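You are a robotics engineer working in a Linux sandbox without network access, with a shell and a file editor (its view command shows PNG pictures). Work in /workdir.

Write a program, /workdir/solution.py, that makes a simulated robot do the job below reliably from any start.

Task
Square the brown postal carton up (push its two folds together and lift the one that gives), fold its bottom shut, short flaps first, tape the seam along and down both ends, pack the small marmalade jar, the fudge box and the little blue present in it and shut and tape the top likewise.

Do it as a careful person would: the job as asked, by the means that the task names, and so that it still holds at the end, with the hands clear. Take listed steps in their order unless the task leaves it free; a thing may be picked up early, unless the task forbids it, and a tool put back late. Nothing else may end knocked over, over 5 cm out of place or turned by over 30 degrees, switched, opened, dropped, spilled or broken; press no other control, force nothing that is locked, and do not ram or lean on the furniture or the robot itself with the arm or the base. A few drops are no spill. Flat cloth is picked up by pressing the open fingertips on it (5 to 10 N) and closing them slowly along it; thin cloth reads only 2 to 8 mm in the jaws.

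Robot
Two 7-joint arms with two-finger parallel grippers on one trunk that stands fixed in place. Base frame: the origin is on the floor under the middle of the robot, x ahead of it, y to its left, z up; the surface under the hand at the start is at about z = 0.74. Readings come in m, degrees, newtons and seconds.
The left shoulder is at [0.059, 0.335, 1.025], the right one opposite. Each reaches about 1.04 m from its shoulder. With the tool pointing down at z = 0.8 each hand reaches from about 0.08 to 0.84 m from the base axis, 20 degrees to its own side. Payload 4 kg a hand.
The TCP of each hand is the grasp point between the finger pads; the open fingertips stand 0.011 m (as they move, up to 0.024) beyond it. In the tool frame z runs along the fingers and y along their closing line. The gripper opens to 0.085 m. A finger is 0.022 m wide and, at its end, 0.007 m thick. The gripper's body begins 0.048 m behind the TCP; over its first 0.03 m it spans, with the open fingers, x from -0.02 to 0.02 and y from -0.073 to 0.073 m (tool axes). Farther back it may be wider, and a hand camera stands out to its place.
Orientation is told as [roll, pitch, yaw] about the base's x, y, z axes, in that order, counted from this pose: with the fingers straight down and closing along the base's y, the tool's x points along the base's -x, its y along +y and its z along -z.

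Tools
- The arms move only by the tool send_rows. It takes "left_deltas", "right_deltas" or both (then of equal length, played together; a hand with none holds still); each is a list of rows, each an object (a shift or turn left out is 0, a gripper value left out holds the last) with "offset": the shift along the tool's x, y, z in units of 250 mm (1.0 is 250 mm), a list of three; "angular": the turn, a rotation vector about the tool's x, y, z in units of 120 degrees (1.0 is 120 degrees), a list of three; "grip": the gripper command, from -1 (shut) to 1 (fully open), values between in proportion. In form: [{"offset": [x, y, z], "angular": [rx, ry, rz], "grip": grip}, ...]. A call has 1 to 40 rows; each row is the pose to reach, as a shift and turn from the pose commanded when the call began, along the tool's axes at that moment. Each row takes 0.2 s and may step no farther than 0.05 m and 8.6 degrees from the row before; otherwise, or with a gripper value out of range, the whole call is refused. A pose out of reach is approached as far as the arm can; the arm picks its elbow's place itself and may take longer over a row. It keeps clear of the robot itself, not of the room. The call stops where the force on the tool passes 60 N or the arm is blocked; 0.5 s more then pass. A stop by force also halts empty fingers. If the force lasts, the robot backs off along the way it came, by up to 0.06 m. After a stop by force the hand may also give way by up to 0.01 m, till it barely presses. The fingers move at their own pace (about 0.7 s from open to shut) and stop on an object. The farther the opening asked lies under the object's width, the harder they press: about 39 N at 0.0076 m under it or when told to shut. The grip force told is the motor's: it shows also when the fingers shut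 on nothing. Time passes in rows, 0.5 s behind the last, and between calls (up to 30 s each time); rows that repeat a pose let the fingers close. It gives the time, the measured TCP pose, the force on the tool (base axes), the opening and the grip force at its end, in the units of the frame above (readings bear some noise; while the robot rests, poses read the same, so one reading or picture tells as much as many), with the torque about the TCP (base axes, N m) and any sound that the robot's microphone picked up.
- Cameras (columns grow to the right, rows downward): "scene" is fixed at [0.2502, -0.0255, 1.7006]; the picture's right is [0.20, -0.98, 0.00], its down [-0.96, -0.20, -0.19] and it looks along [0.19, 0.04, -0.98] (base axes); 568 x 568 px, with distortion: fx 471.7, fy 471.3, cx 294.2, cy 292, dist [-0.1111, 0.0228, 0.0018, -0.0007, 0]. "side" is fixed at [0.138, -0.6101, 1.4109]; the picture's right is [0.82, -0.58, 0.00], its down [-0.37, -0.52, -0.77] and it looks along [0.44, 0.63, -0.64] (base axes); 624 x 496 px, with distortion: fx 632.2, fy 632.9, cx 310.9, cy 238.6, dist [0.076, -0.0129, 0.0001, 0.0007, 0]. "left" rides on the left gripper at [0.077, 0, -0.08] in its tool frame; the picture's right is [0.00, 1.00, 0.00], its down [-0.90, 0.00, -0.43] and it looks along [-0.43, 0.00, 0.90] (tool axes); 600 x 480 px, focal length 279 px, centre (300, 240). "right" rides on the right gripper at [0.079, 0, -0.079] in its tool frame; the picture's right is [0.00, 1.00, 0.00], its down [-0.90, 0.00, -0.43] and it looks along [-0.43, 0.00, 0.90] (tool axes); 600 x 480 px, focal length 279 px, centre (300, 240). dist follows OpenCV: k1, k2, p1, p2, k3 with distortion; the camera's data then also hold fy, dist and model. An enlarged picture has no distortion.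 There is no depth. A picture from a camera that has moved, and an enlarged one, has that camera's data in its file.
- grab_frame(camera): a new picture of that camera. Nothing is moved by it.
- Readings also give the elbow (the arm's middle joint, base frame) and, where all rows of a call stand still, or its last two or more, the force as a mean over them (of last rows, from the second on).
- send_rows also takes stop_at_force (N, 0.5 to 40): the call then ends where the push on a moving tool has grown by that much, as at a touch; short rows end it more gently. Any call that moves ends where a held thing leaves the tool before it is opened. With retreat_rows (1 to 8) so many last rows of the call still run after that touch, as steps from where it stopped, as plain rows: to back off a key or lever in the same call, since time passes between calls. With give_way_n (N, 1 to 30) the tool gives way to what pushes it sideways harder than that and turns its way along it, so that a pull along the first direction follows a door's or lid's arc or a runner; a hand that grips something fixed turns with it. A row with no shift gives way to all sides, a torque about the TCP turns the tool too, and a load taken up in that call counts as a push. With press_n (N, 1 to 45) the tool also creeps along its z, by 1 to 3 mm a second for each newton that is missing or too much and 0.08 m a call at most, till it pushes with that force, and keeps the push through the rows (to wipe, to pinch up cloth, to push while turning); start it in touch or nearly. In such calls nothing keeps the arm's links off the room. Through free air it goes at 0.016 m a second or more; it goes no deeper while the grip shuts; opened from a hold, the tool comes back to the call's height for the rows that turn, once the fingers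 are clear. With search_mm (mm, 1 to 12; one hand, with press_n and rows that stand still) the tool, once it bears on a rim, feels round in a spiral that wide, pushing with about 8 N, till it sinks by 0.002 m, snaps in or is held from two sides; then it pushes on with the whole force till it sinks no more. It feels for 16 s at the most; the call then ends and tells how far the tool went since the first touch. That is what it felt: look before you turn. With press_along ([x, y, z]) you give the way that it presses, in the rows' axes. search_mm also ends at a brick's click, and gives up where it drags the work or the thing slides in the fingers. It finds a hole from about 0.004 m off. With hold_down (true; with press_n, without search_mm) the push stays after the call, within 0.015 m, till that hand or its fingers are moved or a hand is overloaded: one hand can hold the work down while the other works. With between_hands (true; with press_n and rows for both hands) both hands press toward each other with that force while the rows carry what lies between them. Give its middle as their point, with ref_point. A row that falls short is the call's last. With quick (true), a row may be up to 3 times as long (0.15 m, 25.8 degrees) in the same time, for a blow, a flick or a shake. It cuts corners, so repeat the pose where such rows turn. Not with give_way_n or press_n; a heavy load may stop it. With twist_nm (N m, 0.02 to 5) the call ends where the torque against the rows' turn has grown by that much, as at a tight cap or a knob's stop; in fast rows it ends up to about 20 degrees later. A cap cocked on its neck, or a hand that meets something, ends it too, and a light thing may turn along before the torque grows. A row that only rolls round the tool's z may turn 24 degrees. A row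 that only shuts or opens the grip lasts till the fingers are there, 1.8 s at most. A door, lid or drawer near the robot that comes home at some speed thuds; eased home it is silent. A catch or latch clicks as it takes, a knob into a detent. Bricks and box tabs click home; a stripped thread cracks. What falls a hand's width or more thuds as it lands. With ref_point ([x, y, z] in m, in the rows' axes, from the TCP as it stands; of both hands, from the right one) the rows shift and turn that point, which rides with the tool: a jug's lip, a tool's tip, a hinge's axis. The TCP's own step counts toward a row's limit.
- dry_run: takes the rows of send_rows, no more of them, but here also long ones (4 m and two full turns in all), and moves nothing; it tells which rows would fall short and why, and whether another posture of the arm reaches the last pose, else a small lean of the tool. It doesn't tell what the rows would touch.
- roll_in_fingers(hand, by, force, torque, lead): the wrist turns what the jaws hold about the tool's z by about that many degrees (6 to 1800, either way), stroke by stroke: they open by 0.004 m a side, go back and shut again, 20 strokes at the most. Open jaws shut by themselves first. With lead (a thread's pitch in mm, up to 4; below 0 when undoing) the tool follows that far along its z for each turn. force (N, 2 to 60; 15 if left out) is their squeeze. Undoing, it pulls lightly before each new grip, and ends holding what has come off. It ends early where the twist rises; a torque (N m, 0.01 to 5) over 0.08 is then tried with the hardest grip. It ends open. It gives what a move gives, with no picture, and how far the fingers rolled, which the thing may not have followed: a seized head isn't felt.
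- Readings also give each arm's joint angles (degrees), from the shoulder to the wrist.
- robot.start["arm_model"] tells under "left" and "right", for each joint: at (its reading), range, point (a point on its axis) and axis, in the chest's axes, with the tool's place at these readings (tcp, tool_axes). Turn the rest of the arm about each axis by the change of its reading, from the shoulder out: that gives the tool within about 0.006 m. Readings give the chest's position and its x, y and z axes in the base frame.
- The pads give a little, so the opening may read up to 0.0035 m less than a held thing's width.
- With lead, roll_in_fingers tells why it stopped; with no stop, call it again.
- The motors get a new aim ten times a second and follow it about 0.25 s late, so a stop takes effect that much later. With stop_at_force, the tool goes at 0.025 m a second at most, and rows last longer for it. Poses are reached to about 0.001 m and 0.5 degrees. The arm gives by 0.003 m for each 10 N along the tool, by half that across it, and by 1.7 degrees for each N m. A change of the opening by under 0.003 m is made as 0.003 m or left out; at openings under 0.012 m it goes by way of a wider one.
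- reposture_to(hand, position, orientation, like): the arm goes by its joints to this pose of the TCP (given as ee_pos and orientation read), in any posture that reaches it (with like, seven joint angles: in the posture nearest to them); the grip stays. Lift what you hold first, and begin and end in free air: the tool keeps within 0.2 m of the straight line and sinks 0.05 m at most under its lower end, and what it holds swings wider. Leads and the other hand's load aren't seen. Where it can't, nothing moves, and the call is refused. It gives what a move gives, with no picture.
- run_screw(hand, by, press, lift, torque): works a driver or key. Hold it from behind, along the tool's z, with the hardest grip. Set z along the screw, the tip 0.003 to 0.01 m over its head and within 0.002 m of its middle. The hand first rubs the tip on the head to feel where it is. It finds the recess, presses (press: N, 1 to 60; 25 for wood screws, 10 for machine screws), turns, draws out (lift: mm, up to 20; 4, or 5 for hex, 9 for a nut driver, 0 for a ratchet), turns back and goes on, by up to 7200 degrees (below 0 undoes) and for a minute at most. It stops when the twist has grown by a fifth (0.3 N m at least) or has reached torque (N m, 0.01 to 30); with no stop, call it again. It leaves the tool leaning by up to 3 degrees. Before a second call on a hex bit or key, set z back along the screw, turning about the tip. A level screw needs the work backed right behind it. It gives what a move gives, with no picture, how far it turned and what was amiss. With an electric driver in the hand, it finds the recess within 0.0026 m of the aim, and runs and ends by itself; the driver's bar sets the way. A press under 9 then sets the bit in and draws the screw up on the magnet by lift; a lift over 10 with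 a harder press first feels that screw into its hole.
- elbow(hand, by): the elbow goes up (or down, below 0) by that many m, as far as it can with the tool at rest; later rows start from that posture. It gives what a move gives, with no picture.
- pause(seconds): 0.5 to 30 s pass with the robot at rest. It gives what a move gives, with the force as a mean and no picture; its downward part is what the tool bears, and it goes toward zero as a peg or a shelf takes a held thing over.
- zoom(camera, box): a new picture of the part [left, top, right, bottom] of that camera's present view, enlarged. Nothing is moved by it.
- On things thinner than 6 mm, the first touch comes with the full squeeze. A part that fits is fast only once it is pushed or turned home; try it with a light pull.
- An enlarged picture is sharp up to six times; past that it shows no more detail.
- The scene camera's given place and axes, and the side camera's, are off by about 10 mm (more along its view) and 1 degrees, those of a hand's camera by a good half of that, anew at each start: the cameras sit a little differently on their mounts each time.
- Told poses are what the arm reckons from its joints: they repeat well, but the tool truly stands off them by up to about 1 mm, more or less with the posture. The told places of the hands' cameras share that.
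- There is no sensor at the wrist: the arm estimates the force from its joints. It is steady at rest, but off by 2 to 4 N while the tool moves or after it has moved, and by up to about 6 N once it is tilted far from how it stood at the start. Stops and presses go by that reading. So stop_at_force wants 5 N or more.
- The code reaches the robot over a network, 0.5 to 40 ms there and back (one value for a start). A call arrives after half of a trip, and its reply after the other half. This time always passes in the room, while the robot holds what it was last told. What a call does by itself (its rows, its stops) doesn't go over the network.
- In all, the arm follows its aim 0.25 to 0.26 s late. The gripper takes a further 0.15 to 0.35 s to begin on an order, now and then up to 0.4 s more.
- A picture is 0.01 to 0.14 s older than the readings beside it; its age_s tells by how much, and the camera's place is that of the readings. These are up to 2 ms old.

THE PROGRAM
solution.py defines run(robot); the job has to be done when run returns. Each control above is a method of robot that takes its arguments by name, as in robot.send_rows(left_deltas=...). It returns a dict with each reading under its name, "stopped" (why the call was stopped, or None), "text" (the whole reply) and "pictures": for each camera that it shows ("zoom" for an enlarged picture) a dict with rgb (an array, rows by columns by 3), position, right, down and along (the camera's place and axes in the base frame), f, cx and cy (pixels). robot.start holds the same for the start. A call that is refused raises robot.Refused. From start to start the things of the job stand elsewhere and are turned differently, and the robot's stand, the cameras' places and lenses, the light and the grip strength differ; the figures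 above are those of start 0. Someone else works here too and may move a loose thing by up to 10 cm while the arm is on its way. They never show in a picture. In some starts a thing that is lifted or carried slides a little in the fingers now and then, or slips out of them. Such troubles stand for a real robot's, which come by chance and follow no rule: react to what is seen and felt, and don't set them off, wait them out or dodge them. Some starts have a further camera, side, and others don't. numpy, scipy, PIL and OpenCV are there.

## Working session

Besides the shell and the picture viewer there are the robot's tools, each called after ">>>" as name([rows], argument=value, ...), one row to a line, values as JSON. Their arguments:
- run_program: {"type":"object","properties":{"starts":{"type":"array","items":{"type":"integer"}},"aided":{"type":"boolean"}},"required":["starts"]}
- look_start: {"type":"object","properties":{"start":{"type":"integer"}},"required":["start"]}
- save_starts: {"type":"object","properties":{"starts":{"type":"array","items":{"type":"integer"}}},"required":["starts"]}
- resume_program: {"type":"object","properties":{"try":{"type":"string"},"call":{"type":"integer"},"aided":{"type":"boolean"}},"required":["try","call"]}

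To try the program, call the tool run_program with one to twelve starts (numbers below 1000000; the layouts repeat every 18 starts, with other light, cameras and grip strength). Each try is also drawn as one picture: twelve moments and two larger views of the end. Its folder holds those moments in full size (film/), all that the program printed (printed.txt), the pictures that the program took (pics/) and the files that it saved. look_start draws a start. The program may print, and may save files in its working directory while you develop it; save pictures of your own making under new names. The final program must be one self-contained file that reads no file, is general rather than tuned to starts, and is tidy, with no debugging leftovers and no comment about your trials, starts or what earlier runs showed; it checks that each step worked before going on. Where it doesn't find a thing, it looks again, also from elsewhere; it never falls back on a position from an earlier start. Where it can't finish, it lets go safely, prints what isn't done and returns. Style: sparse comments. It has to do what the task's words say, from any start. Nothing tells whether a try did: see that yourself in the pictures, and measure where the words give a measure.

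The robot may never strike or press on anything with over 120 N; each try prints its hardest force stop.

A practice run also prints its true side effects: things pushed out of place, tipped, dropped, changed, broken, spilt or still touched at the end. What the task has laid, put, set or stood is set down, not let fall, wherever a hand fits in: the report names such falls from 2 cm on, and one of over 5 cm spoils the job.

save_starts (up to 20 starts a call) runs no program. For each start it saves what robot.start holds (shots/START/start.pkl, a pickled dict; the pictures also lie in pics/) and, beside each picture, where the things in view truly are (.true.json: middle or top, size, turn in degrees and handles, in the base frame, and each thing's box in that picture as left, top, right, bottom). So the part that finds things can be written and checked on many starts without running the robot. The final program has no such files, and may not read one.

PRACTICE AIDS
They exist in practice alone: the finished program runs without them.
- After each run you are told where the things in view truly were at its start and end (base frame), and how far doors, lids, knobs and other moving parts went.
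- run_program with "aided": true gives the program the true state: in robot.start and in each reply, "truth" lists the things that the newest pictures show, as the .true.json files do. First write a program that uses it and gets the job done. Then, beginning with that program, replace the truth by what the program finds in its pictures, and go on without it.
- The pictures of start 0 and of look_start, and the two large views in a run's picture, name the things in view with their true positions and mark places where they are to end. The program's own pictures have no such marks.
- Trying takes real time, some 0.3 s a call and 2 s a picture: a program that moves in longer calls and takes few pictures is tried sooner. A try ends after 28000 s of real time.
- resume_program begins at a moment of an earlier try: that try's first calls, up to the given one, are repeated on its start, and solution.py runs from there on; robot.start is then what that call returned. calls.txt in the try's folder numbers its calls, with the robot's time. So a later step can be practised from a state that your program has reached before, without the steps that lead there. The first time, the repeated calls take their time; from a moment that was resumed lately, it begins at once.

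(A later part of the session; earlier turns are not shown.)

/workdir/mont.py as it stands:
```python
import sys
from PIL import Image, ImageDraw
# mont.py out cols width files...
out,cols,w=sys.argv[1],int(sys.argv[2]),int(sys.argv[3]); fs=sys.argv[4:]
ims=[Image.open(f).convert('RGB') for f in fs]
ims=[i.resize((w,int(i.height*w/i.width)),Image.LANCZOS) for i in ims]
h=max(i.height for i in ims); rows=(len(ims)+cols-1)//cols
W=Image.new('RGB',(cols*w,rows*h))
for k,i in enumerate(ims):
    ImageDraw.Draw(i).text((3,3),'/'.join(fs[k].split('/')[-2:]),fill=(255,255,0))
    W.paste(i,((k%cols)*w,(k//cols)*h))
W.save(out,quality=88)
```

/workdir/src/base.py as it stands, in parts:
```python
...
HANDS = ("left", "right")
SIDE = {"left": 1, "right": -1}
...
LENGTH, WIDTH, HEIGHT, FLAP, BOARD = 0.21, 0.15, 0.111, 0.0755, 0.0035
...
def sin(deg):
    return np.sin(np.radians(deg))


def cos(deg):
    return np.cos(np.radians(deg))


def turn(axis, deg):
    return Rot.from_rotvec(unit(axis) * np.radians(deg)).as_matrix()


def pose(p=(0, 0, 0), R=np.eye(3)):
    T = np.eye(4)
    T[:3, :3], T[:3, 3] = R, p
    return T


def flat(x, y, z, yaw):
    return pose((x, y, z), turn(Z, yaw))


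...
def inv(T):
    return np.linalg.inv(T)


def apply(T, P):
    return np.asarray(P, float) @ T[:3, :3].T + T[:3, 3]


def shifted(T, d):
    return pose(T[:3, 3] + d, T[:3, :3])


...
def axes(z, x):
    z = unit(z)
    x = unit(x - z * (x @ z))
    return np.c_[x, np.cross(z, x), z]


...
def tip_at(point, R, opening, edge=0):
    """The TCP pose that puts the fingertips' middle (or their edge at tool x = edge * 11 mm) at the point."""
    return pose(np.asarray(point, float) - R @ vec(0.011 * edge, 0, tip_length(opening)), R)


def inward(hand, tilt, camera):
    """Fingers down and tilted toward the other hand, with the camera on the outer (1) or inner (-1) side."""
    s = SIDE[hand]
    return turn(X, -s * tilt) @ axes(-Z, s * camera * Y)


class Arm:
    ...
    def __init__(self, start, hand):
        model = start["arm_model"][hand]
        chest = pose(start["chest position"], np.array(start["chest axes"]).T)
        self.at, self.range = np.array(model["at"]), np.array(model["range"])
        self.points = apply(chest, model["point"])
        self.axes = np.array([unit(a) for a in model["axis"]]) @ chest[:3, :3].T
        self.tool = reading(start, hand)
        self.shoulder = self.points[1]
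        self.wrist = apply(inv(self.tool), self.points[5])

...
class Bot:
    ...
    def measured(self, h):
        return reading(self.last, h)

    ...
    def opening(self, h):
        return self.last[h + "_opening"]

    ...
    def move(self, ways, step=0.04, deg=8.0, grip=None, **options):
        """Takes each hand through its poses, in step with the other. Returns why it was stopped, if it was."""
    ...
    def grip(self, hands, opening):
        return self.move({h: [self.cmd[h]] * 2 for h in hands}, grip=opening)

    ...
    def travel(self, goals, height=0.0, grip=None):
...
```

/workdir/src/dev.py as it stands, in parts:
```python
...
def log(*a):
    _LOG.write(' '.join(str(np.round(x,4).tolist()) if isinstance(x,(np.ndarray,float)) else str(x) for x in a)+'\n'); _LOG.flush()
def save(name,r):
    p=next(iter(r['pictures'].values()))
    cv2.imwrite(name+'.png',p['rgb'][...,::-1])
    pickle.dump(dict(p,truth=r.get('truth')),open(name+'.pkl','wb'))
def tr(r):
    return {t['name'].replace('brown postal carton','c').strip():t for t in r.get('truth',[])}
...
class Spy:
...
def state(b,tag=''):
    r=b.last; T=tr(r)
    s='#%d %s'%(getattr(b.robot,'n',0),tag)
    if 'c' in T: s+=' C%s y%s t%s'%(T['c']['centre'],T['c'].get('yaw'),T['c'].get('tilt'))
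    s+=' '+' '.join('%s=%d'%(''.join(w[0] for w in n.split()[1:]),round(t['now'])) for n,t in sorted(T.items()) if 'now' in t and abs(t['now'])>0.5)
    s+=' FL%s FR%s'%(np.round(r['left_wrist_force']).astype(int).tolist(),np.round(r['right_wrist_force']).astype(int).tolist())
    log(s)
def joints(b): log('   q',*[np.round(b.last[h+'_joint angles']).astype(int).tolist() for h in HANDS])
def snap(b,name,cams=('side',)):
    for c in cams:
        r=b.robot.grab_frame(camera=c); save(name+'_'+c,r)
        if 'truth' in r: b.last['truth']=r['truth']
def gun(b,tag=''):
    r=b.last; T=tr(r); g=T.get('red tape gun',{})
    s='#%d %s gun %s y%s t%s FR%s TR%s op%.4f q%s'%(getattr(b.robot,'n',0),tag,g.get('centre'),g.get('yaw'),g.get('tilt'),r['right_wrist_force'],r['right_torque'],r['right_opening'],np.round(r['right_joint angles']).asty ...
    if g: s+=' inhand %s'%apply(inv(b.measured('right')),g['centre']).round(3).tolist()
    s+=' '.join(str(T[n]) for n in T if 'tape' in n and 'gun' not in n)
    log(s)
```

View /workdir/v/a.jpg

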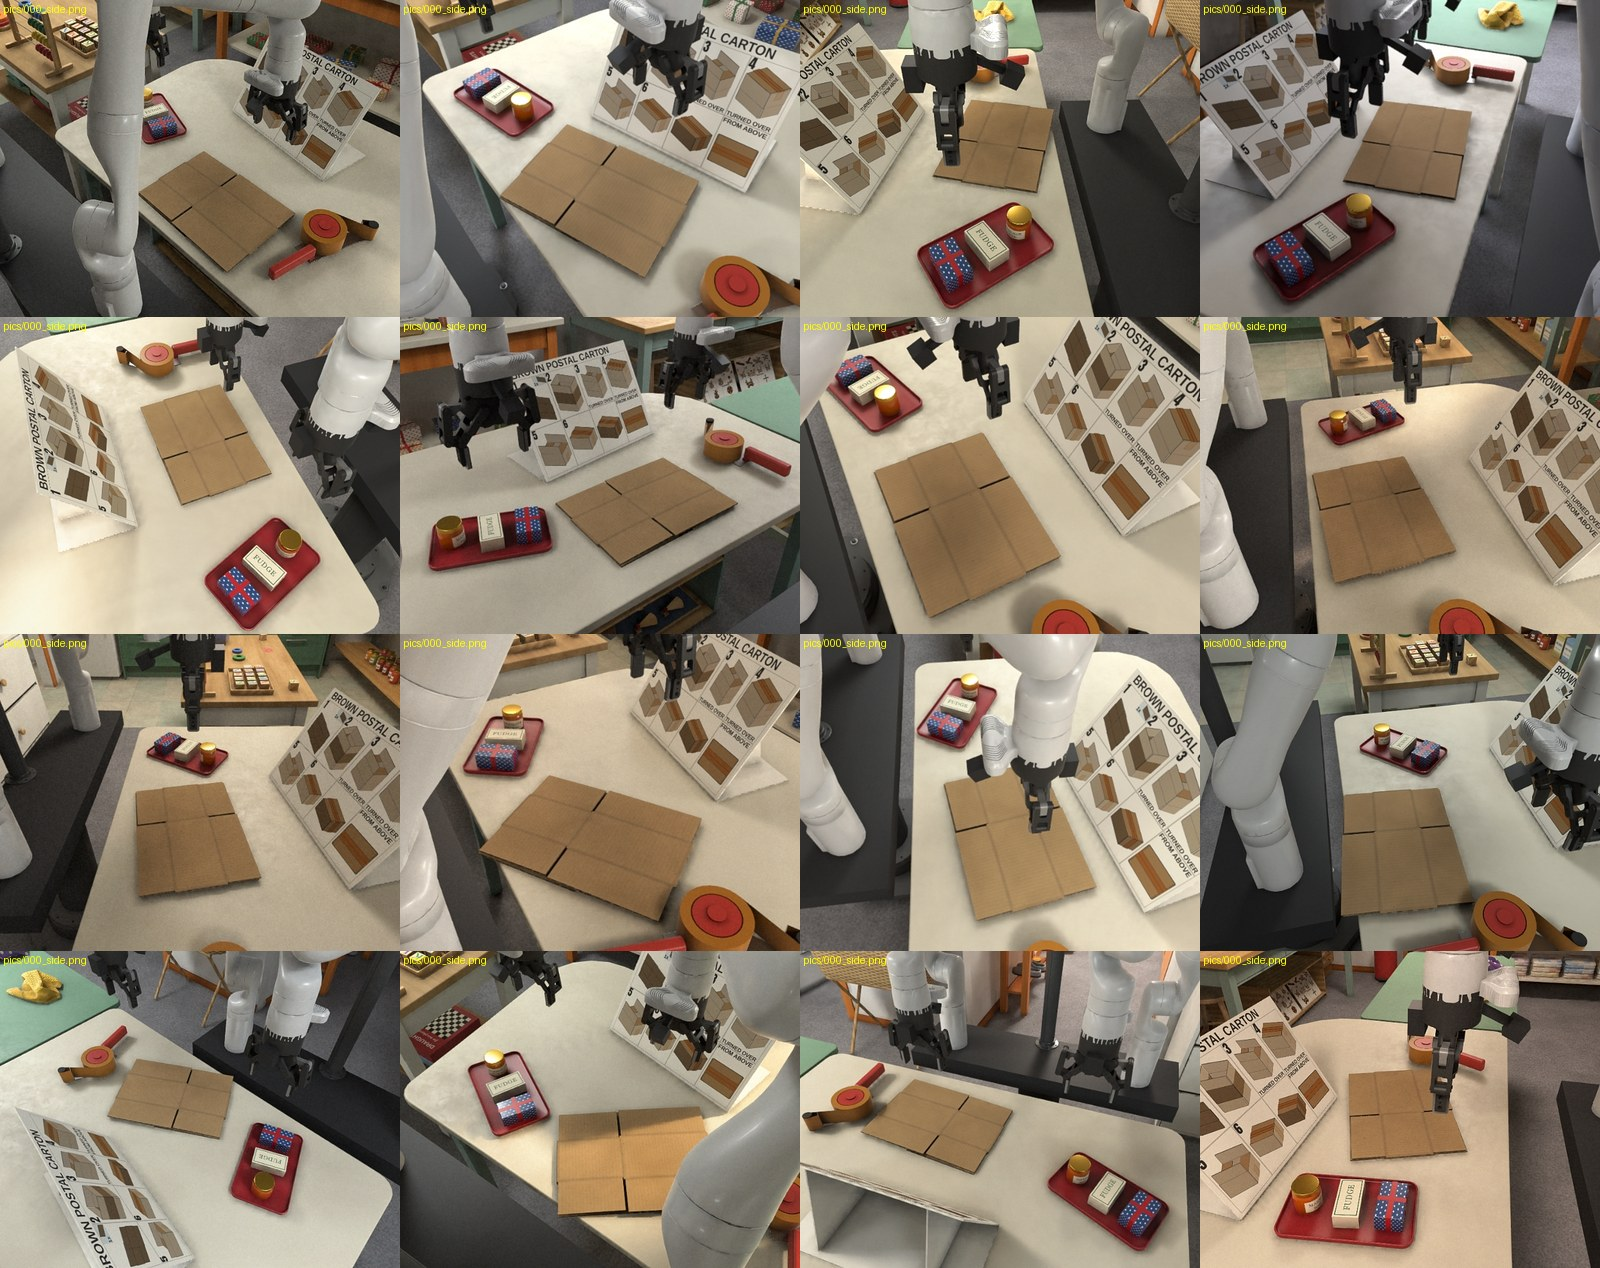

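```bash
cd /workdir
cat > src/x1.py <<'E'

def path(*keys): return {h:[k[h] for k in keys] for h in keys[0]}
def run(robot):
    b=Bot(Spy(robot))
    snap(b,'s',('scene',)); joints(b)
    F=flat(0.4405,-0.2125,0.74,0)
    zh=FLAP+HEIGHT-BOARD
    def short(a,r,off=0.0,F=F):
        return {h:F@tip_at((0,SIDE[h]*(LENGTH/2-r*sin(a)+(BOARD+off)*cos(a)),zh+r*cos(a)+(BOARD+off)*sin(a)),inward(h,np.interp(a,[0,110,165],[15,12,0]),-SIDE[h]),0,-SIDE[h]*np.interp(a,[70,95],[-1,1])) for h in HANDS}
    b.travel(short(45,0.05,0.02),1.05); joints(b)
    b.move(path(*[short(a,0.045) for a in (70,90,110,130,150,160,170)]),step=0.008); state(b)
    G=lambda t,z: flat(0.4405,-0.2125+0.05*t,0.74+z,45*t)
    b.move(path(*[short(170,0.045,F=G(t,0.01)) for t in np.linspace(0,1,7)]),step=0.01,deg=4); state(b,'yawed'); joints(b)
    F=G(1,0)
    b.move(short(170,0.045,F=F),step=0.004); state(b)
    b.move(path(*[short(a,0.045,F=F) for a in (150,130,110,90,70,50)]),step=0.008); snap(b,'b',('side','scene')); state(b,'back')
    c=tr(b.last)['c']; yaw=c['yaw']
    F=flat(c['centre'][0]+0.077*cos(yaw),c['centre'][1]+0.077*sin(yaw),0.74,yaw) @ flat(0,0,0,0)
    log(yaw, F[:3,3])
    T=tr(b.last); m=(np.array(T['c']['centre'])+T['c back wall']['centre'])/2; log(m)
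    F=flat(m[0],m[1],0.74,-45); zh+=BOARD
    def long(a,off=0.0):
        r=np.interp(a,[40,70],[0.06,0.04])
        return {h:F@tip_at((0,SIDE[h]*(WIDTH/2-r*sin(a)+(BOARD+off)*cos(a)),zh+r*cos(a)+(BOARD+off)*sin(a)),inward(h,t,SIDE[h]),0.07,SIDE[h]*np.interp(a,[85-t,95-t],[-1,1])) for h,t in zip(HANDS,(15,30))}
    b.travel(long(0,0.03),1.06,grip=0.07); joints(b); state(b)
    b.move(path(*[long(a) for a in (0,15,30,45,60,75,90,98)]),step=0.006); state(b)
    b.move(path(*[long(a) for a in (70,50,30)]),step=0.01); state(b)
    top=FLAP+HEIGHT+BOARD
    def hold(x,z,w=0.05): return F@tip_at((x,0,top+z),turn(Z,90)@inward('left',40,-1),w,-1)
    G0=pose((0.562,-0.561,0.769))
    T=G0@pose((-0.185,0.034,0.004),axes(-Z,X))
    b.travel({'right':shifted(T,0.08*Z)},1.06,grip=0.06); joints(b)
    b.travel({'left':hold(-0.045,0.07)},1.03,grip=0.05); joints(b)
    for z in (0,-0.006):
        b.move({'left':hold(-0.045,z)},step=0.006); state(b,z)
    b.move({'right':T},step=0.015); b.grip(['right'],0); gun(b)
    b.move({'right':shifted(T,0.03*Z)},step=0.005); gun(b)
    b.move({'right':shifted(T,0.3*Z)}); gun(b)
    H=inv(pose((0.158,0.034,0.1174),turn(Y,-38)@np.diag([1.,-1,-1])))
    def G(x,z,lean,y=0): return F@pose((x,y,top+z),turn(Y,-lean)@np.c_[-Z,X,-Y])@H
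    b.travel({'right':G(0.15,0.03,0)},1.1); snap(b,'c',('left','right','side')); gun(b); state(b)
E
cat src/base.py src/dev.py src/x1.py > solution.py
```

```text
(no output)
```

>>> resume_program(try="013_start11", call=57, aided=true)

```text
start 11: the program crashed; ended at 112 s after 7 calls; force stops 0; side effects: none; picture: runs/020_start11/film.png
truly, at the start (base frame, m): brown postal carton middle [0.4, -0.115, 0.742], turned -90.0 degrees; small marmalade jar middle [0.466, 0.098, 0.772], turned -97.0 degrees; brown postal carton inside top [0.35, -0.115, 0.818], turned -90.0 degrees; fudge box middle [0.387, 0.108, 0.76], turned -94.0 degrees; little blue present middle [0.308, 0.118, 0.762], turned -99.0 degrees; brown postal carton back top flap middle [0.494, -0.265, 0.751], turned to 0.0 degrees (shut 90.0, open 0.0); brown postal carton right top flap middle [0.49, -0.295, 0.744], turned to -0.0 degrees (shut 90.0, open 0.0); brown postal carton back wall middle [0.4, -0.265, 0.751], turned to 178.0 degrees (shut 90.0, open 0.0); brown postal carton right wall middle [0.4, -0.295, 0.744], turned to 2.0 degrees (shut 90.0, open 0.0); red present tray middle [0.387, 0.108, 0.746], turned -97.0 degrees; brown postal carton front top flap middle [0.494, -0.115, 0.742], turned to 0.0 degrees (shut 90.0, open 0.0); brown postal carton left top flap middle [0.49, -0.085, 0.748], turned to 0.0 degrees (shut 90.0, open 0.0); brown postal carton back bottom flap middle [0.306, -0.265, 0.751], turned to 0.0 degrees (shut 90.0, open 0.0); brown postal carton left wall middle [0.4, -0.085, 0.748], turned to 2.0 degrees (shut 90.0, open 0.0); brown postal carton right bottom flap middle [0.31, -0.295, 0.744], turned to -0.0 degrees (shut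 90.0, open 0.0); carton leaflet middle [0.76, -0.17, 0.873], turned -90.0 degrees
truly, at the end (base frame, m): brown postal carton middle [0.364, -0.21, 0.871], turned -90.0 degrees; small marmalade jar middle [0.466, 0.098, 0.772], turned -97.0 degrees; brown postal carton inside top [0.44, -0.211, 0.921], turned -90.0 degrees; fudge box middle [0.387, 0.108, 0.76], turned -94.0 degrees; little blue present middle [0.308, 0.118, 0.762], turned -99.0 degrees; brown postal carton right bottom flap middle [0.441, -0.283, 0.934], turned to 74.1 degrees (shut 90.0, open 0.0); brown postal carton back bottom flap middle [0.517, -0.215, 0.965], turned to 0.0 degrees (shut 90.0, open 0.0); brown postal carton front bottom flap middle [0.364, -0.21, 0.965], turned to 0.1 degrees (shut 90.0, open 0.0); brown postal carton right wall middle [0.44, -0.319, 0.871], turned to 88.5 degrees (shut 90.0, open 0.0); brown postal carton left bottom flap middle [0.44, -0.142, 0.934], turned to 73.9 degrees (shut 90.0, open 0.0); brown postal carton back wall middle [0.517, -0.215, 0.871], turned to 91.5 degrees (shut 90.0, open 0.0); brown postal carton left wall middle [0.441, -0.106, 0.871], turned to 88.5 degrees (shut 90.0, open 0.0); brown postal carton right top flap middle [0.44, -0.319, 0.782], turned to 0.0 degrees (shut 90.0, open 0.0); brown postal carton back top flap middle [0.517, -0.215, 0.778], turned to 1.0 degrees (shut 90.0, open 0.0); brown postal carton front top flap middle [0.364, -0.21, 0.778], turned to 0.8 degrees (shut 90.0, open 0.0); brown postal carton left top flap middle [0.441, -0.106, 0.782], turned to -0.0 degrees (shut 90.0, open 0.0)
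truly, parts that move: brown postal carton back top flap turns from 90 (shut) to 0 (open) degrees: 0 at the start, 0 to 1 on the way, 1 at the end; brown postal carton right top flap turns from 90 (shut) to 0 (open) degrees: -0 at the start, -0 to -0 on the way, 0 at the end; brown postal carton back wall turns from 90 (shut) to 0 (open) degrees: 178 at the start, 91.5 to 178 on the way, 91.5 at the end; brown postal carton right wall turns from 90 (shut) to 0 (open) degrees: 2 at the start, 2 to 88.5 on the way, 88.5 at the end; brown postal carton front top flap turns from 90 (shut) to 0 (open) degrees: 0 at the start, 0 to 0.8 on the way, 0.8 at the end; brown postal carton left top flap turns from 90 (shut) to 0 (open) degrees: 0 at the start, 0 to 0 on the way, -0 at the end; brown postal carton back bottom flap turns from 90 (shut) to 0 (open) degrees: 0 at the start, 0 to 0 on the way, 0 at the end; brown postal carton left wall turns from 90 (shut) to 0 (open) degrees: 2 at the start, 2 to 88.5 on the way, 88.5 at the end
Traceback (most recent call last):
  File "solution.py", line 329, in run
    b.travel(short(45,0.05,0.02),1.05); joints(b)
    ~~~~~~~~^^^^^^^^^^^^^^^^^^^^^^^^^^
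  File "solution.py", line 273, in travel
    why = self.move(ways, step=0.048, deg=8.5, grip=grip)
  File "solution.py", line 240, in move
    raise Trouble("a pose is out of reach: " + short)
<run_path>.Trouble: a pose is out of reach: row 1 (row 1: joint 6, 7 at its end (1 is at the shoulder); short by 0.002 m and 8.0 degrees)
```

```bash
cd /workdir; cat runs/020*/log.txt runs/020*/printed.txt; python3 mont.py v/a.jpg 3 500 runs/020*/[bc]_*.png; tail -1 runs/020*/calls.txt
```

```text
   q [45, 35, -1, 70, -9, 66, -133] [-14, 15, -10, 103, -11, 63, -81]
   #4  !right hand out of reach, approached as far as the arm can:row 2 (row 2: joint 6, 7 at its end (1 is at the shoulder); short by 0.002 m and 9.0 degrees)
   #5  !right hand out of reach, approached as far as the arm can:row 1 (row 1: joint 6, 7 at its end (1 is at the shoulder); short by 0.002 m and 8.0 degrees)
   #6  !right hand out of reach, approached as far as the arm can:row 1 (row 1: joint 6, 7 at its end (1 is at the shoulder); short by 0.002 m and 8.0 degrees)
   #7  !right hand out of reach, approached as far as the arm can:row 1 (row 1: joint 6, 7 at its end (1 is at the shoulder); short by 0.002 m and 8.0 degrees)
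Traceback (most recent call last):
  File "solution.py", line 329, in run
    b.travel(short(45,0.05,0.02),1.05); joints(b)
    ~~~~~~~~^^^^^^^^^^^^^^^^^^^^^^^^^^
  File "solution.py", line 273, in travel
    why = self.move(ways, step=0.048, deg=8.5, grip=grip)
  File "solution.py", line 240, in move
    raise Trouble("a pose is out of reach: " + short)
<run_path>.Trouble: a pose is out of reach: row 1 (row 1: joint 6, 7 at its end (1 is at the shoulder); short by 0.002 m and 8.0 degrees)
64 112.5 s send_rowsTraceback (most recent call last):
  File "/workdir/mont.py", line 5, in <module>
    ims=[Image.open(f).convert('RGB') for f in fs]
         ~~~~~~~~~~^^^
    fp = builtins.open(filename, "rb")
FileNotFoundError: [Errno 2] No such file or directory: 'runs/020*/[bc]_*.png'
```

View /workdir/v/a.jpg

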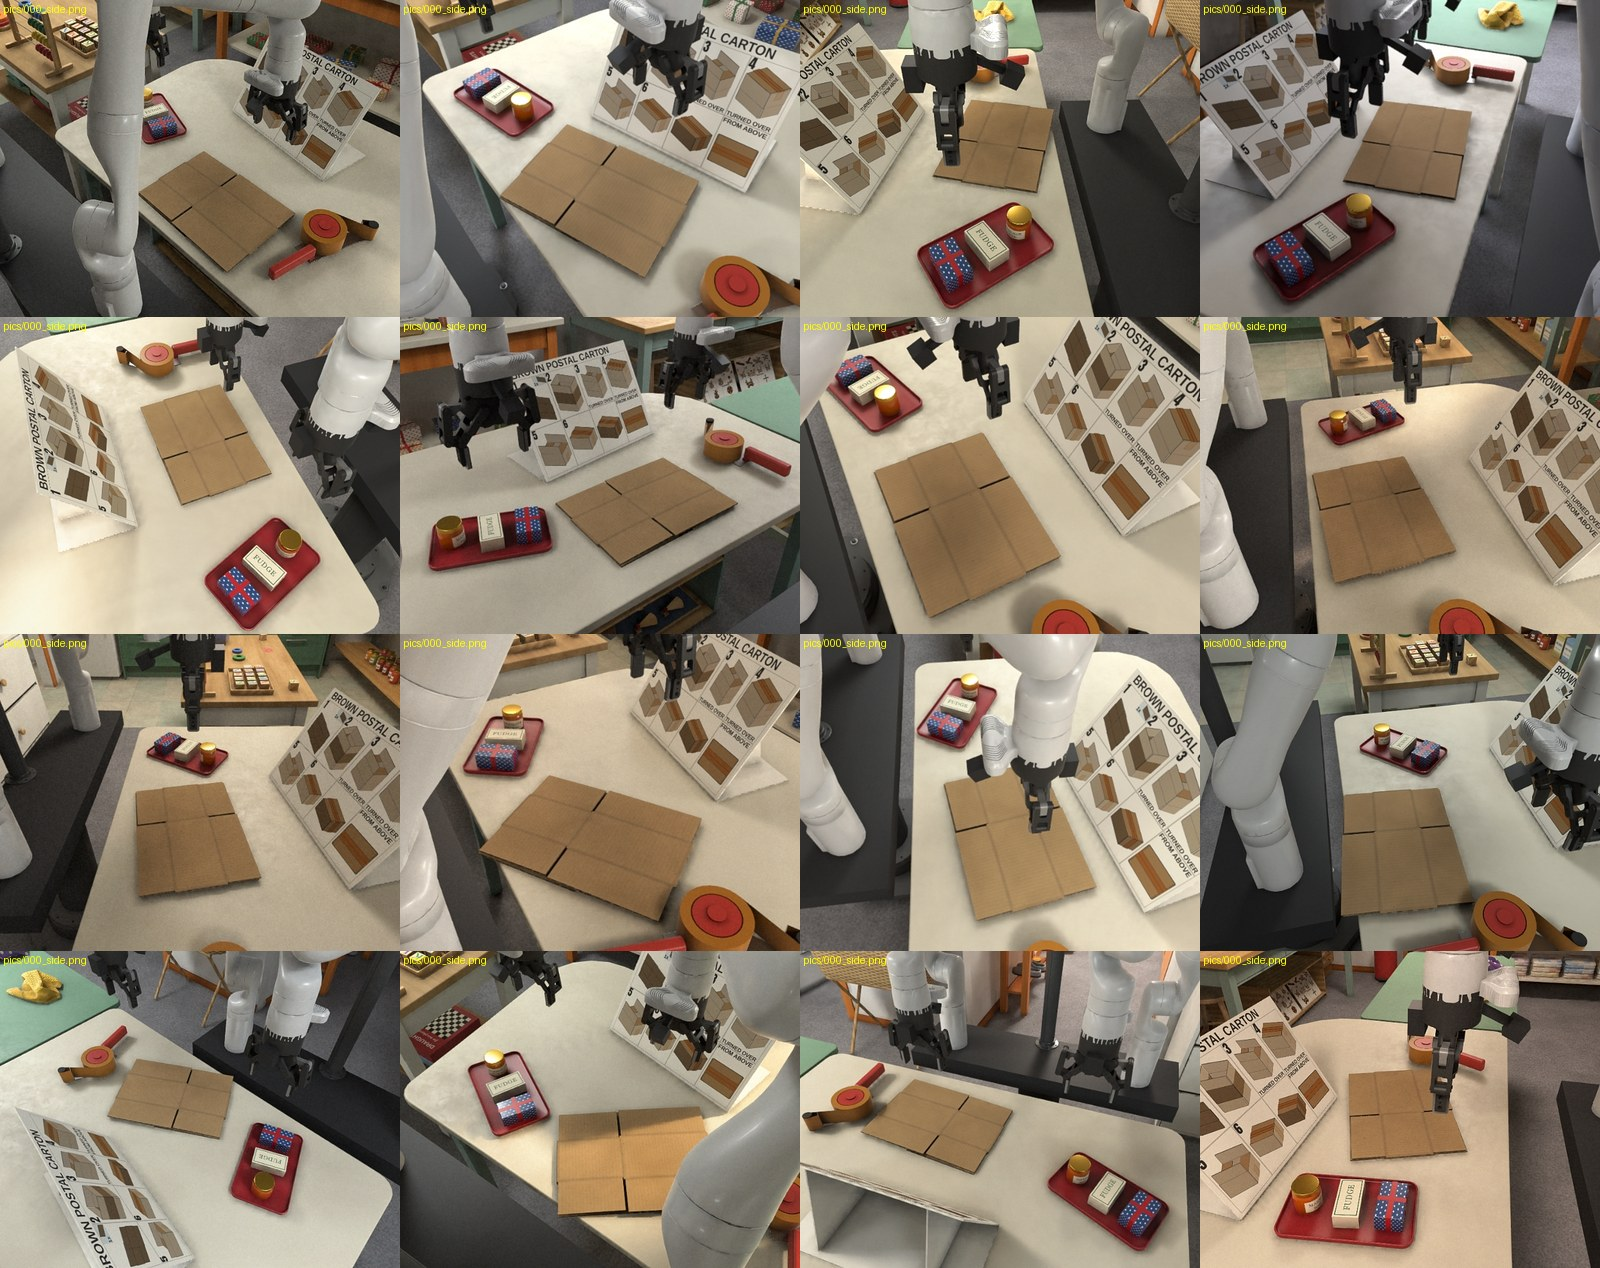

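```bash
cd /workdir; sed -i 's|        self.tool = reading(start, hand)|        self.tool = chest @ pose(model["tcp"], axes(model["tool_axes"][2], np.array(model["tool_axes"][0])))|' src/base.py
sed -i '1a import os\nif os.path.exists(sys.argv[1]): os.remove(sys.argv[1])' mont.py
cat > go.sh <<'E'
cat src/base.py src/dev.py src/x1.py > solution.py
E
cat > show.sh <<'E'
# show.sh cols width pattern
d=$(ls -d runs/* | tail -1); echo $d; cat $d/log.txt; tail -3 $d/printed.txt; tail -1 $d/calls.txt
[ -n "$3" ] && python3 mont.py v/a.jpg $1 $2 $(eval ls $d/$3) 2>&1 | tail -1
true
E
sh go.sh
```

```text
(no output)
```

>>> resume_program(try="013_start11", call=57, aided=true)

```text
start 11: the program ran to its end; ended at 154 s after 25 calls; force stops 0; side effects: parcel back bottom is still touched; parcel front bottom is still touched; parcel gun is still touched; picture: runs/021_start11/film.png
truly, at the start (base frame, m): brown postal carton middle [0.4, -0.115, 0.742], turned -90.0 degrees; small marmalade jar middle [0.466, 0.098, 0.772], turned -97.0 degrees; brown postal carton inside top [0.35, -0.115, 0.818], turned -90.0 degrees; fudge box middle [0.387, 0.108, 0.76], turned -94.0 degrees; little blue present middle [0.308, 0.118, 0.762], turned -99.0 degrees; brown postal carton back top flap middle [0.494, -0.265, 0.751], turned to 0.0 degrees (shut 90.0, open 0.0); brown postal carton right top flap middle [0.49, -0.295, 0.744], turned to -0.0 degrees (shut 90.0, open 0.0); brown postal carton back wall middle [0.4, -0.265, 0.751], turned to 178.0 degrees (shut 90.0, open 0.0); brown postal carton right wall middle [0.4, -0.295, 0.744], turned to 2.0 degrees (shut 90.0, open 0.0); red present tray middle [0.387, 0.108, 0.746], turned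 -97.0 degrees; brown postal carton front top flap middle [0.494, -0.115, 0.742], turned to 0.0 degrees (shut 90.0, open 0.0); brown postal carton left top flap middle [0.49, -0.085, 0.748], turned to 0.0 degrees (shut 90.0, open 0.0); brown postal carton back bottom flap middle [0.306, -0.265, 0.751], turned to 0.0 degrees (shut 90.0, open 0.0); brown postal carton left wall middle [0.4, -0.085, 0.748], turned to 2.0 degrees (shut 90.0, open 0.0); brown postal carton right bottom flap middle [0.31, -0.295, 0.744], turned to -0.0 degrees (shut 90.0, open 0.0); carton leaflet middle [0.76, -0.17, 0.873], turned -90.0 degrees
truly, at the end (base frame, m): brown postal carton middle [0.381, -0.215, 0.871], turned -45.0 degrees; small marmalade jar middle [0.466, 0.098, 0.772], turned -97.0 degrees; brown postal carton inside top [0.436, -0.16, 0.921], turned -45.0 degrees; fudge box middle [0.387, 0.108, 0.76], turned -94.0 degrees; little blue present middle [0.308, 0.118, 0.762], turned -99.0 degrees; brown postal carton left bottom flap middle [0.388, -0.115, 0.917], turned to 99.1 degrees (shut 90.0, open 0.0); brown postal carton front bottom flap middle [0.408, -0.188, 0.927], turned to 89.7 degrees (shut 90.0, open 0.0); brown postal carton back bottom flap middle [0.468, -0.138, 0.927], turned to 89.6 degrees (shut 90.0, open 0.0); red tape gun middle [0.582, -0.303, 1.101], turned 33.0 degrees; brown postal carton left wall middle [0.363, -0.087, 0.871], turned to 87.4 degrees (shut 90.0, open 0.0); brown postal carton back wall middle [0.495, -0.111, 0.871], turned to 92.6 degrees (shut 90.0, open 0.0); brown postal carton right bottom flap middle [0.488, -0.211, 0.917], turned to 99.1 degrees (shut 90.0, open 0.0); brown postal carton right wall middle [0.514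, -0.238, 0.871], turned to 87.4 degrees (shut 90.0, open 0.0); brown postal carton left top flap middle [0.363, -0.087, 0.782], turned to -0.0 degrees (shut 90.0, open 0.0); brown postal carton front top flap middle [0.382, -0.214, 0.778], turned to 1.4 degrees (shut 90.0, open 0.0); brown postal carton right top flap middle [0.513, -0.238, 0.782], turned to 0.0 degrees (shut 90.0, open 0.0)
truly, parts that move: brown postal carton back top flap turns from 90 (shut) to 0 (open) degrees: 0 at the start, 0 to 1.1 on the way, 0.9 at the end; brown postal carton right top flap turns from 90 (shut) to 0 (open) degrees: -0 at the start, -0 to -0 on the way, 0 at the end; brown postal carton back wall turns from 90 (shut) to 0 (open) degrees: 178 at the start, 91.5 to 178 on the way, 92.6 at the end; brown postal carton right wall turns from 90 (shut) to 0 (open) degrees: 2 at the start, 2 to 88.5 on the way, 87.4 at the end; brown postal carton front top flap turns from 90 (shut) to 0 (open) degrees: 0 at the start, 0 to 1.4 on the way, 1.4 at the end; brown postal carton left top flap turns from 90 (shut) to 0 (open) degrees: 0 at the start, 0 to 0 on the way, -0 at the end; brown postal carton back bottom flap turns from 90 (shut) to 0 (open) degrees: 0 at the start, 0 to 89.6 on the way, 89.6 at the end; brown postal carton left wall turns from 90 (shut) to 0 (open) degrees: 2 at the start, 2 to 88.5 on the way, 87.4 at the end
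```

```bash
cd /workdir; bash show.sh 3 500 'c_*.png'
```

```text
runs/021_start11
   q [45, 35, -1, 70, -9, 66, -133] [-14, 15, -10, 103, -11, 63, -81]
   q [22, 38, -41, 72, 17, 66, 30] [-18, 15, -11, 101, -12, 66, -78]
#4  C[0.363, -0.211, 0.871] y-90.0 t90 btf=1 bw=92 ftf=1 lbf=165 lw=88 rbf=163 rw=88 FL[1, -4, 2] FR[1, 3, 1]
#5 yawed C[0.383, -0.214, 0.876] y-45.0 t90 btf=1 bw=95 ftf=1 lbf=169 lw=85 rbf=155 rw=85 FL[5, -1, 1] FR[-2, 1, 2]
   q [40, 40, -23, 78, 16, 65, -20] [1, 29, -19, 96, 11, 57, -69]
#6  C[0.379, -0.209, 0.871] y-45.0 t90 btf=1 bw=95 ftf=1 lbf=162 lw=85 rbf=169 rw=85 FL[2, 0, 4] FR[-1, 1, 2]
#9 back C[0.38, -0.211, 0.871] y-47.0 t90 bw=93 ftf=1 lbf=105 lw=87 rbf=105 rw=87 FL[1, 1, 0] FR[1, 0, 1]
-47.0 [0.4325, -0.2673, 0.74]
[0.439, -0.1615, 0.871]
   q [31, 48, -7, 43, -10, 91, -80] [-29, -11, -15, 134, -40, 47, 84]
#10  C[0.38, -0.211, 0.871] y-47.0 t90 bw=93 ftf=1 lbf=105 lw=87 rbf=105 rw=87 FL[0, -1, 2] FR[2, -1, 1]
#11  C[0.384, -0.212, 0.871] y-45.0 t90 bbf=89 bw=93 fbf=91 lbf=105 lw=87 rbf=105 rw=87 FL[4, 4, 9] FR[0, -2, 7]
   #12  STOP stopped in row 5 (right hand): the held thing left the tool; the comma
#13  C[0.381, -0.215, 0.871] y-45.0 t90 bbf=44 bw=93 fbf=45 ftf=1 lbf=101 lw=87 rbf=101 rw=87 FL[0, -1, 0] FR[2, -1, 0]
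   q [36, 47, -8, 48, -9, 87, -86] [-38, 25, -8, 116, 5, 39, 27]
   q [48, 16, -11, 107, 34, 21, -41] [-38, 25, -8, 116, 5, 39, 27]
#16 0 C[0.381, -0.215, 0.871] y-45.0 t90 bbf=81 bw=93 fbf=82 ftf=1 lbf=100 lw=87 rbf=100 rw=87 FL[0, -1, 12] FR[1, -1, 0]
#17 -0.006 C[0.381, -0.215, 0.871] y-45.0 t90 bbf=88 bw=93 fbf=88 ftf=1 lbf=100 lw=87 rbf=100 rw=87 FL[0, -1, 12] FR[1, -1, 0]
#19  gun [0.42, -0.51, 0.769] y0.0 t0 FR[1.7, 0.0, 0.6] TR[0.05, 0.32, -0.04] op0.0220 q[-36, 36, -5, 120, 7, 25, 25] inhand [0.044, -0.017, 0.004]
#20  gun [0.422, -0.509, 0.793] y0.0 t10 FR[0.1, -2.1, -2.6] TR[0.27, 0.1, -0.08] op0.0220 q[-36, 31, -6, 119, 7, 30, 26] inhand [0.046, -0.018, 0.01]
#21  gun [0.421, -0.509, 1.042] y0.0 t39 FR[0.9, -0.9, -4.3] TR[0.15, 0.36, -0.13] op0.0220 q[-39, 9, -8, 92, 2, 80, 30] inhand [0.046, -0.018, 0.031]
#25  gun [0.582, -0.303, 1.101] y33.0 t90 FR[1.2, -2.5, -4.6] TR[0.37, -0.13, 0.07] op0.0220 q[-26, 9, -6, 99, -55, 60, -90] inhand [0.046, -0.017, 0.031]
#25  C[0.381, -0.215, 0.871] y-45.0 t90 bbf=90 bw=93 fbf=90 ftf=1 lbf=99 lw=87 rbf=99 rw=87 FL[1, 0, 10] FR[1, -2, -5]
82 153.5 s grab_frame
```

View /workdir/v/a.jpg

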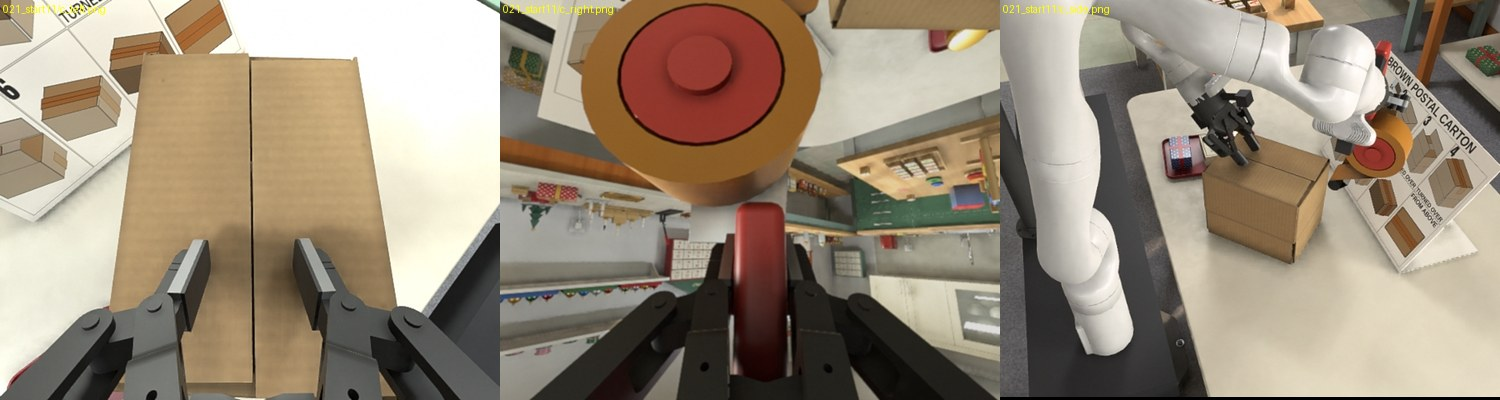

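```bash
cd /workdir
cat > src/x1.py <<'E'

def zoom(b,name,P,w=220,cam='side'):
    p=b.robot.start['pictures'].get(cam) or b.cam
    d=np.asarray(P)-p['position']; u,v=p['f']*(d@p['right'])/(d@p['along'])+p['cx'],p['f']*(d@p['down'])/(d@p['along'])+p['cy']
    r=b.robot.zoom(camera=cam,box=[int(u-w/2),int(v-w/2),int(u+w/2),int(v+w/2)]); save(name,r)
def both(b,tag=''):
    state(b,tag); g=tr(b.last).get('red tape gun')
    if g: log('      inhand',apply(inv(b.measured('right')),g['centre']).round(3),[n for n in tr(b.last) if 'tape' in n and 'gun' not in n])
def run(robot):
    b=Bot(Spy(robot))
    b.cam=b.robot.grab_frame(camera='side')['pictures']['side']
    F=flat(0.438,-0.163,0.74,-45)
    top=FLAP+HEIGHT+BOARD
    H=inv(pose((0.158,0.034,0.1174),turn(Y,-38)@np.diag([1.,-1,-1])))
    def G(x,z,lean,y=0): return F@pose((x,y,top+z),turn(Y,-lean)@np.c_[-Z,X,-Y])@H
    def go(*keys,step=0.003): b.move({'right':[G(*k) for k in keys]},step=step,deg=2); both(b,keys[-1])
    e=0.1085;r=0.0115
    P=apply(F,(0.07,0,0.19))
    go((e+r+0.02,-0.055,-15),step=0.02)
    for d in (0.002,0,-0.002,-0.004): go((e+r+d,-0.055,-15))
    zoom(b,'a',P)
    for z in (-0.04,-0.02,-0.007): go((e+r-0.004,z,-15))
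    zoom(b,'b',P)
    go(*[(e+(r-0.003)*cos(a),(r-0.003)*sin(a),-15+a/4) for a in (0,30,60,90)])
    for x in (0.09,0.06,0.03): go((x,r-0.003,7))
    zoom(b,'c',P); snap(b,'d',('left',))
E
sh go.sh
```

```text
(no output)
```

>>> resume_program(try="021_start11", call=82, aided=true)

```text
start 11: the program ran to its end; ended at 179 s after 17 calls; force stops 0; side effects: parcel back bottom is still touched; parcel front bottom is still touched; parcel gun is still touched; picture: runs/022_start11/film.png
truly, at the start (base frame, m): brown postal carton middle [0.4, -0.115, 0.742], turned -90.0 degrees; small marmalade jar middle [0.466, 0.098, 0.772], turned -97.0 degrees; brown postal carton inside top [0.35, -0.115, 0.818], turned -90.0 degrees; fudge box middle [0.387, 0.108, 0.76], turned -94.0 degrees; little blue present middle [0.308, 0.118, 0.762], turned -99.0 degrees; brown postal carton back top flap middle [0.494, -0.265, 0.751], turned to 0.0 degrees (shut 90.0, open 0.0); brown postal carton right top flap middle [0.49, -0.295, 0.744], turned to -0.0 degrees (shut 90.0, open 0.0); brown postal carton back wall middle [0.4, -0.265, 0.751], turned to 178.0 degrees (shut 90.0, open 0.0); brown postal carton right wall middle [0.4, -0.295, 0.744], turned to 2.0 degrees (shut 90.0, open 0.0); red present tray middle [0.387, 0.108, 0.746], turned -97.0 degrees; brown postal carton front top flap middle [0.494, -0.115, 0.742], turned to 0.0 degrees (shut 90.0, open 0.0); brown postal carton left top flap middle [0.49, -0.085, 0.748], turned to 0.0 degrees (shut 90.0, open 0.0); brown postal carton back bottom flap middle [0.306, -0.265, 0.751], turned to 0.0 degrees (shut 90.0, open 0.0); brown postal carton left wall middle [0.4, -0.085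, 0.748], turned to 2.0 degrees (shut 90.0, open 0.0); brown postal carton right bottom flap middle [0.31, -0.295, 0.744], turned to -0.0 degrees (shut 90.0, open 0.0); carton leaflet middle [0.76, -0.17, 0.873], turned -90.0 degrees
truly, at the end (base frame, m): brown postal carton middle [0.381, -0.215, 0.871], turned -45.0 degrees; small marmalade jar middle [0.466, 0.098, 0.772], turned -97.0 degrees; brown postal carton inside top [0.436, -0.16, 0.921], turned -45.0 degrees; fudge box middle [0.387, 0.108, 0.76], turned -94.0 degrees; little blue present middle [0.308, 0.118, 0.762], turned -99.0 degrees; brown postal carton left bottom flap middle [0.388, -0.115, 0.919], turned to 96.9 degrees (shut 90.0, open 0.0); brown postal carton front bottom flap middle [0.408, -0.188, 0.927], turned to 90.5 degrees (shut 90.0, open 0.0); brown postal carton back bottom flap middle [0.468, -0.137, 0.927], turned to 90.4 degrees (shut 90.0, open 0.0); red tape gun middle [0.483, -0.208, 1.087], turned -44.0 degrees; brown postal carton left wall middle [0.363, -0.087, 0.871], turned to 87.4 degrees (shut 90.0, open 0.0); brown postal carton back wall middle [0.495, -0.11, 0.871], turned to 92.6 degrees (shut 90.0, open 0.0); brown postal carton right bottom flap middle [0.488, -0.21, 0.921], turned to 93.8 degrees (shut 90.0, open 0.0); brown postal carton right wall middle [0.514, -0.238, 0.871], turned to 87.4 degrees (shut 90.0, open 0.0); brown postal carton left top flap middle [0.363, -0.087, 0.782], turned to -0.0 degrees (shut 90.0, open 0.0); brown postal carton front top flap middle [0.382, -0.214, 0.778], turned to 1.3 degrees (shut 90.0, open 0.0); brown postal carton right top flap middle [0.514, -0.238, 0.782], turned to 0.0 degrees (shut 90.0, open 0.0)
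truly, parts that move: brown postal carton back top flap turns from 90 (shut) to 0 (open) degrees: 0 at the start, 0 to 1.4 on the way, 1 at the end; brown postal carton right top flap turns from 90 (shut) to 0 (open) degrees: -0 at the start, -0 to -0 on the way, 0 at the end; brown postal carton back wall turns from 90 (shut) to 0 (open) degrees: 178 at the start, 91.5 to 178 on the way, 92.6 at the end; brown postal carton right wall turns from 90 (shut) to 0 (open) degrees: 2 at the start, 2 to 88.5 on the way, 87.4 at the end; brown postal carton front top flap turns from 90 (shut) to 0 (open) degrees: 0 at the start, 0 to 1.4 on the way, 1.3 at the end; brown postal carton left top flap turns from 90 (shut) to 0 (open) degrees: 0 at the start, 0 to 0 on the way, -0 at the end; brown postal carton back bottom flap turns from 90 (shut) to 0 (open) degrees: 0 at the start, 0 to 90.4 on the way, 90.4 at the end; brown postal carton left wall turns from 90 (shut) to 0 (open) degrees: 2 at the start, 2 to 88.5 on the way, 87.4 at the end
```

```bash
cd /workdir; bash show.sh 4 400 '[a-d]*.png'
```

```text
runs/022_start11
#2 (0.13999999999999999, -0.055, -15) C[0.381, -0.215, 0.871] y-45.0 t90 bbf=90 btf=1 bw=93 fbf=90 ftf=1 lbf=99 lw=87 rbf=99 rw=87 FL[1, 0, 9] FR[2, -2, -3]
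      inhand [0.046, -0.017, 0.03] []
#3 (0.122, -0.055, -15) C[0.381, -0.215, 0.871] y-45.0 t90 bbf=90 btf=1 bw=93 fbf=90 ftf=1 lbf=99 lw=87 rbf=99 rw=87 FL[1, 0, 10] FR[3, -1, -4]
      inhand [0.046, -0.017, 0.031] []
#4 (0.12, -0.055, -15) C[0.381, -0.215, 0.871] y-45.0 t90 bbf=90 btf=1 bw=93 fbf=90 ftf=1 lbf=99 lw=87 rbf=99 rw=87 FL[1, 0, 10] FR[2, -2, -4]
      inhand [0.046, -0.017, 0.031] []
#5 (0.118, -0.055, -15) C[0.381, -0.215, 0.871] y-45.0 t90 bbf=90 btf=1 bw=93 fbf=90 ftf=1 lbf=99 lw=87 rbf=99 rw=87 FL[1, 0, 10] FR[4, -4, -4]
      inhand [0.046, -0.017, 0.03] []
#6 (0.11599999999999999, -0.055, -15) C[0.381, -0.215, 0.871] y-45.0 t90 bbf=90 btf=1 bw=93 fbf=90 ftf=1 lbf=99 lw=87 rbf=99 rw=87 FL[1, 0, 10] FR[3, -4, -4]
      inhand [0.046, -0.017, 0.031] []
#8 (0.11599999999999999, -0.04, -15) C[0.381, -0.215, 0.871] y-45.0 t90 bbf=90 btf=1 bw=93 fbf=90 ftf=1 lbf=99 lw=87 rbf=99 rw=87 FL[1, 0, 10] FR[3, -2, -4]
      inhand [0.046, -0.017, 0.031] []
#9 (0.11599999999999999, -0.02, -15) C[0.381, -0.215, 0.871] y-45.0 t90 bbf=90 btf=1 bw=93 fbf=90 ftf=1 lbf=99 lw=87 rbf=99 rw=87 FL[1, 0, 10] FR[3, -3, -3]
      inhand [0.046, -0.017, 0.031] []
#10 (0.11599999999999999, -0.007, -15) C[0.381, -0.215, 0.871] y-45.0 t90 bbf=90 btf=1 bw=93 fbf=90 ftf=1 lbf=99 lw=87 rbf=99 rw=87 FL[1, 0, 10] FR[2, -3, -3]
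      inhand [0.046, -0.018, 0.031] []
#12 (np.float64(0.1085), np.float64(0.0085), 7.5) C[0.382, -0.215, 0.871] y-45.0 t90 bbf=90 btf=1 bw=93 fbf=90 ftf=1 lbf=97 lw=87 rbf=94 rw=87 FL[1, 0, 9] FR[3, -2, -2]
      inhand [0.046, -0.017, 0.031] []
   #13  !heard:rip
#13 (0.09, 0.0085, 7) C[0.382, -0.215, 0.871] y-45.0 t90 bbf=90 btf=1 bw=93 fbf=90 ftf=1 lbf=97 lw=87 rbf=94 rw=87 FL[1, 0, 8] FR[2, -2, 2]
      inhand [0.046, -0.017, 0.031] []
   #14  !heard:rip, rip
#14 (0.06, 0.0085, 7) C[0.382, -0.215, 0.871] y-45.0 t90 bbf=90 btf=1 bw=93 fbf=90 ftf=1 lbf=97 lw=87 rbf=94 rw=87 FL[1, 0, 8] FR[1, -3, 2]
      inhand [0.046, -0.018, 0.031] []
   #15  !heard:rip
#15 (0.03, 0.0085, 7) C[0.381, -0.215, 0.871] y-45.0 t90 bbf=90 btf=1 bw=93 fbf=90 ftf=1 lbf=97 lw=87 rbf=94 rw=87 FL[1, 0, 9] FR[3, -2, 4]
      inhand [0.047, -0.018, 0.031] []
99 178.8 s grab_frame
```

View /workdir/v/a.jpg

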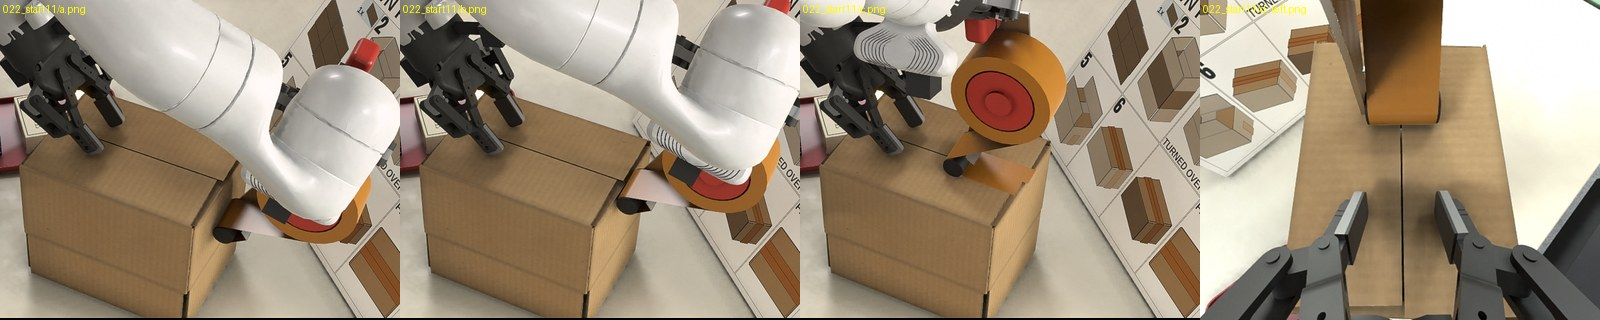

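```bash
cd /workdir
cp runs/022_start11/c.png v/c22.png
python3 - <<'E'
s=open('src/x1.py').read()
a=s.index("    for d in (0.002")
s=s[:a]+'''    for d in (0,-0.004,-0.008,-0.011): go((e+r+d,-0.055,-15))
    for z in (-0.04,-0.02,-0.007): go((e+r-0.011,z,-15))
    zoom(b,'b',P,150)
    go(*[(e+(r-0.009)*cos(a),(r-0.003)*sin(a),-15+a/4) for a in (0,30,60,90)])
    for x in (0.09,0.06,0.03): go((x,r-0.003,7))
    zoom(b,'c',P,150)
'''
s=s.replace("both(b,keys[-1])","both(b,np.round(keys[-1],4).tolist())").replace("log('      inhand'","0 and log('      inhand'")
open('src/x1.py','w').write(s)
s=open('src/dev.py').read()
s=s.replace("abs(t['now'])>0.5","abs(t['now'])>2.5").replace("    log(s)\ndef joints","    if 'red tape gun' in T and b.opening('right')<0.03 and b.opening('right')>0.015: s+=' g%s'%(apply(inv(b.measured('right')),T['red tape gun']['centre'])*1000).round().astype(int).tolist()\n    log(s)\ndef joints")
open('src/dev.py','w').write(s)
E
sh go.sh
```

```text
(no output)
```

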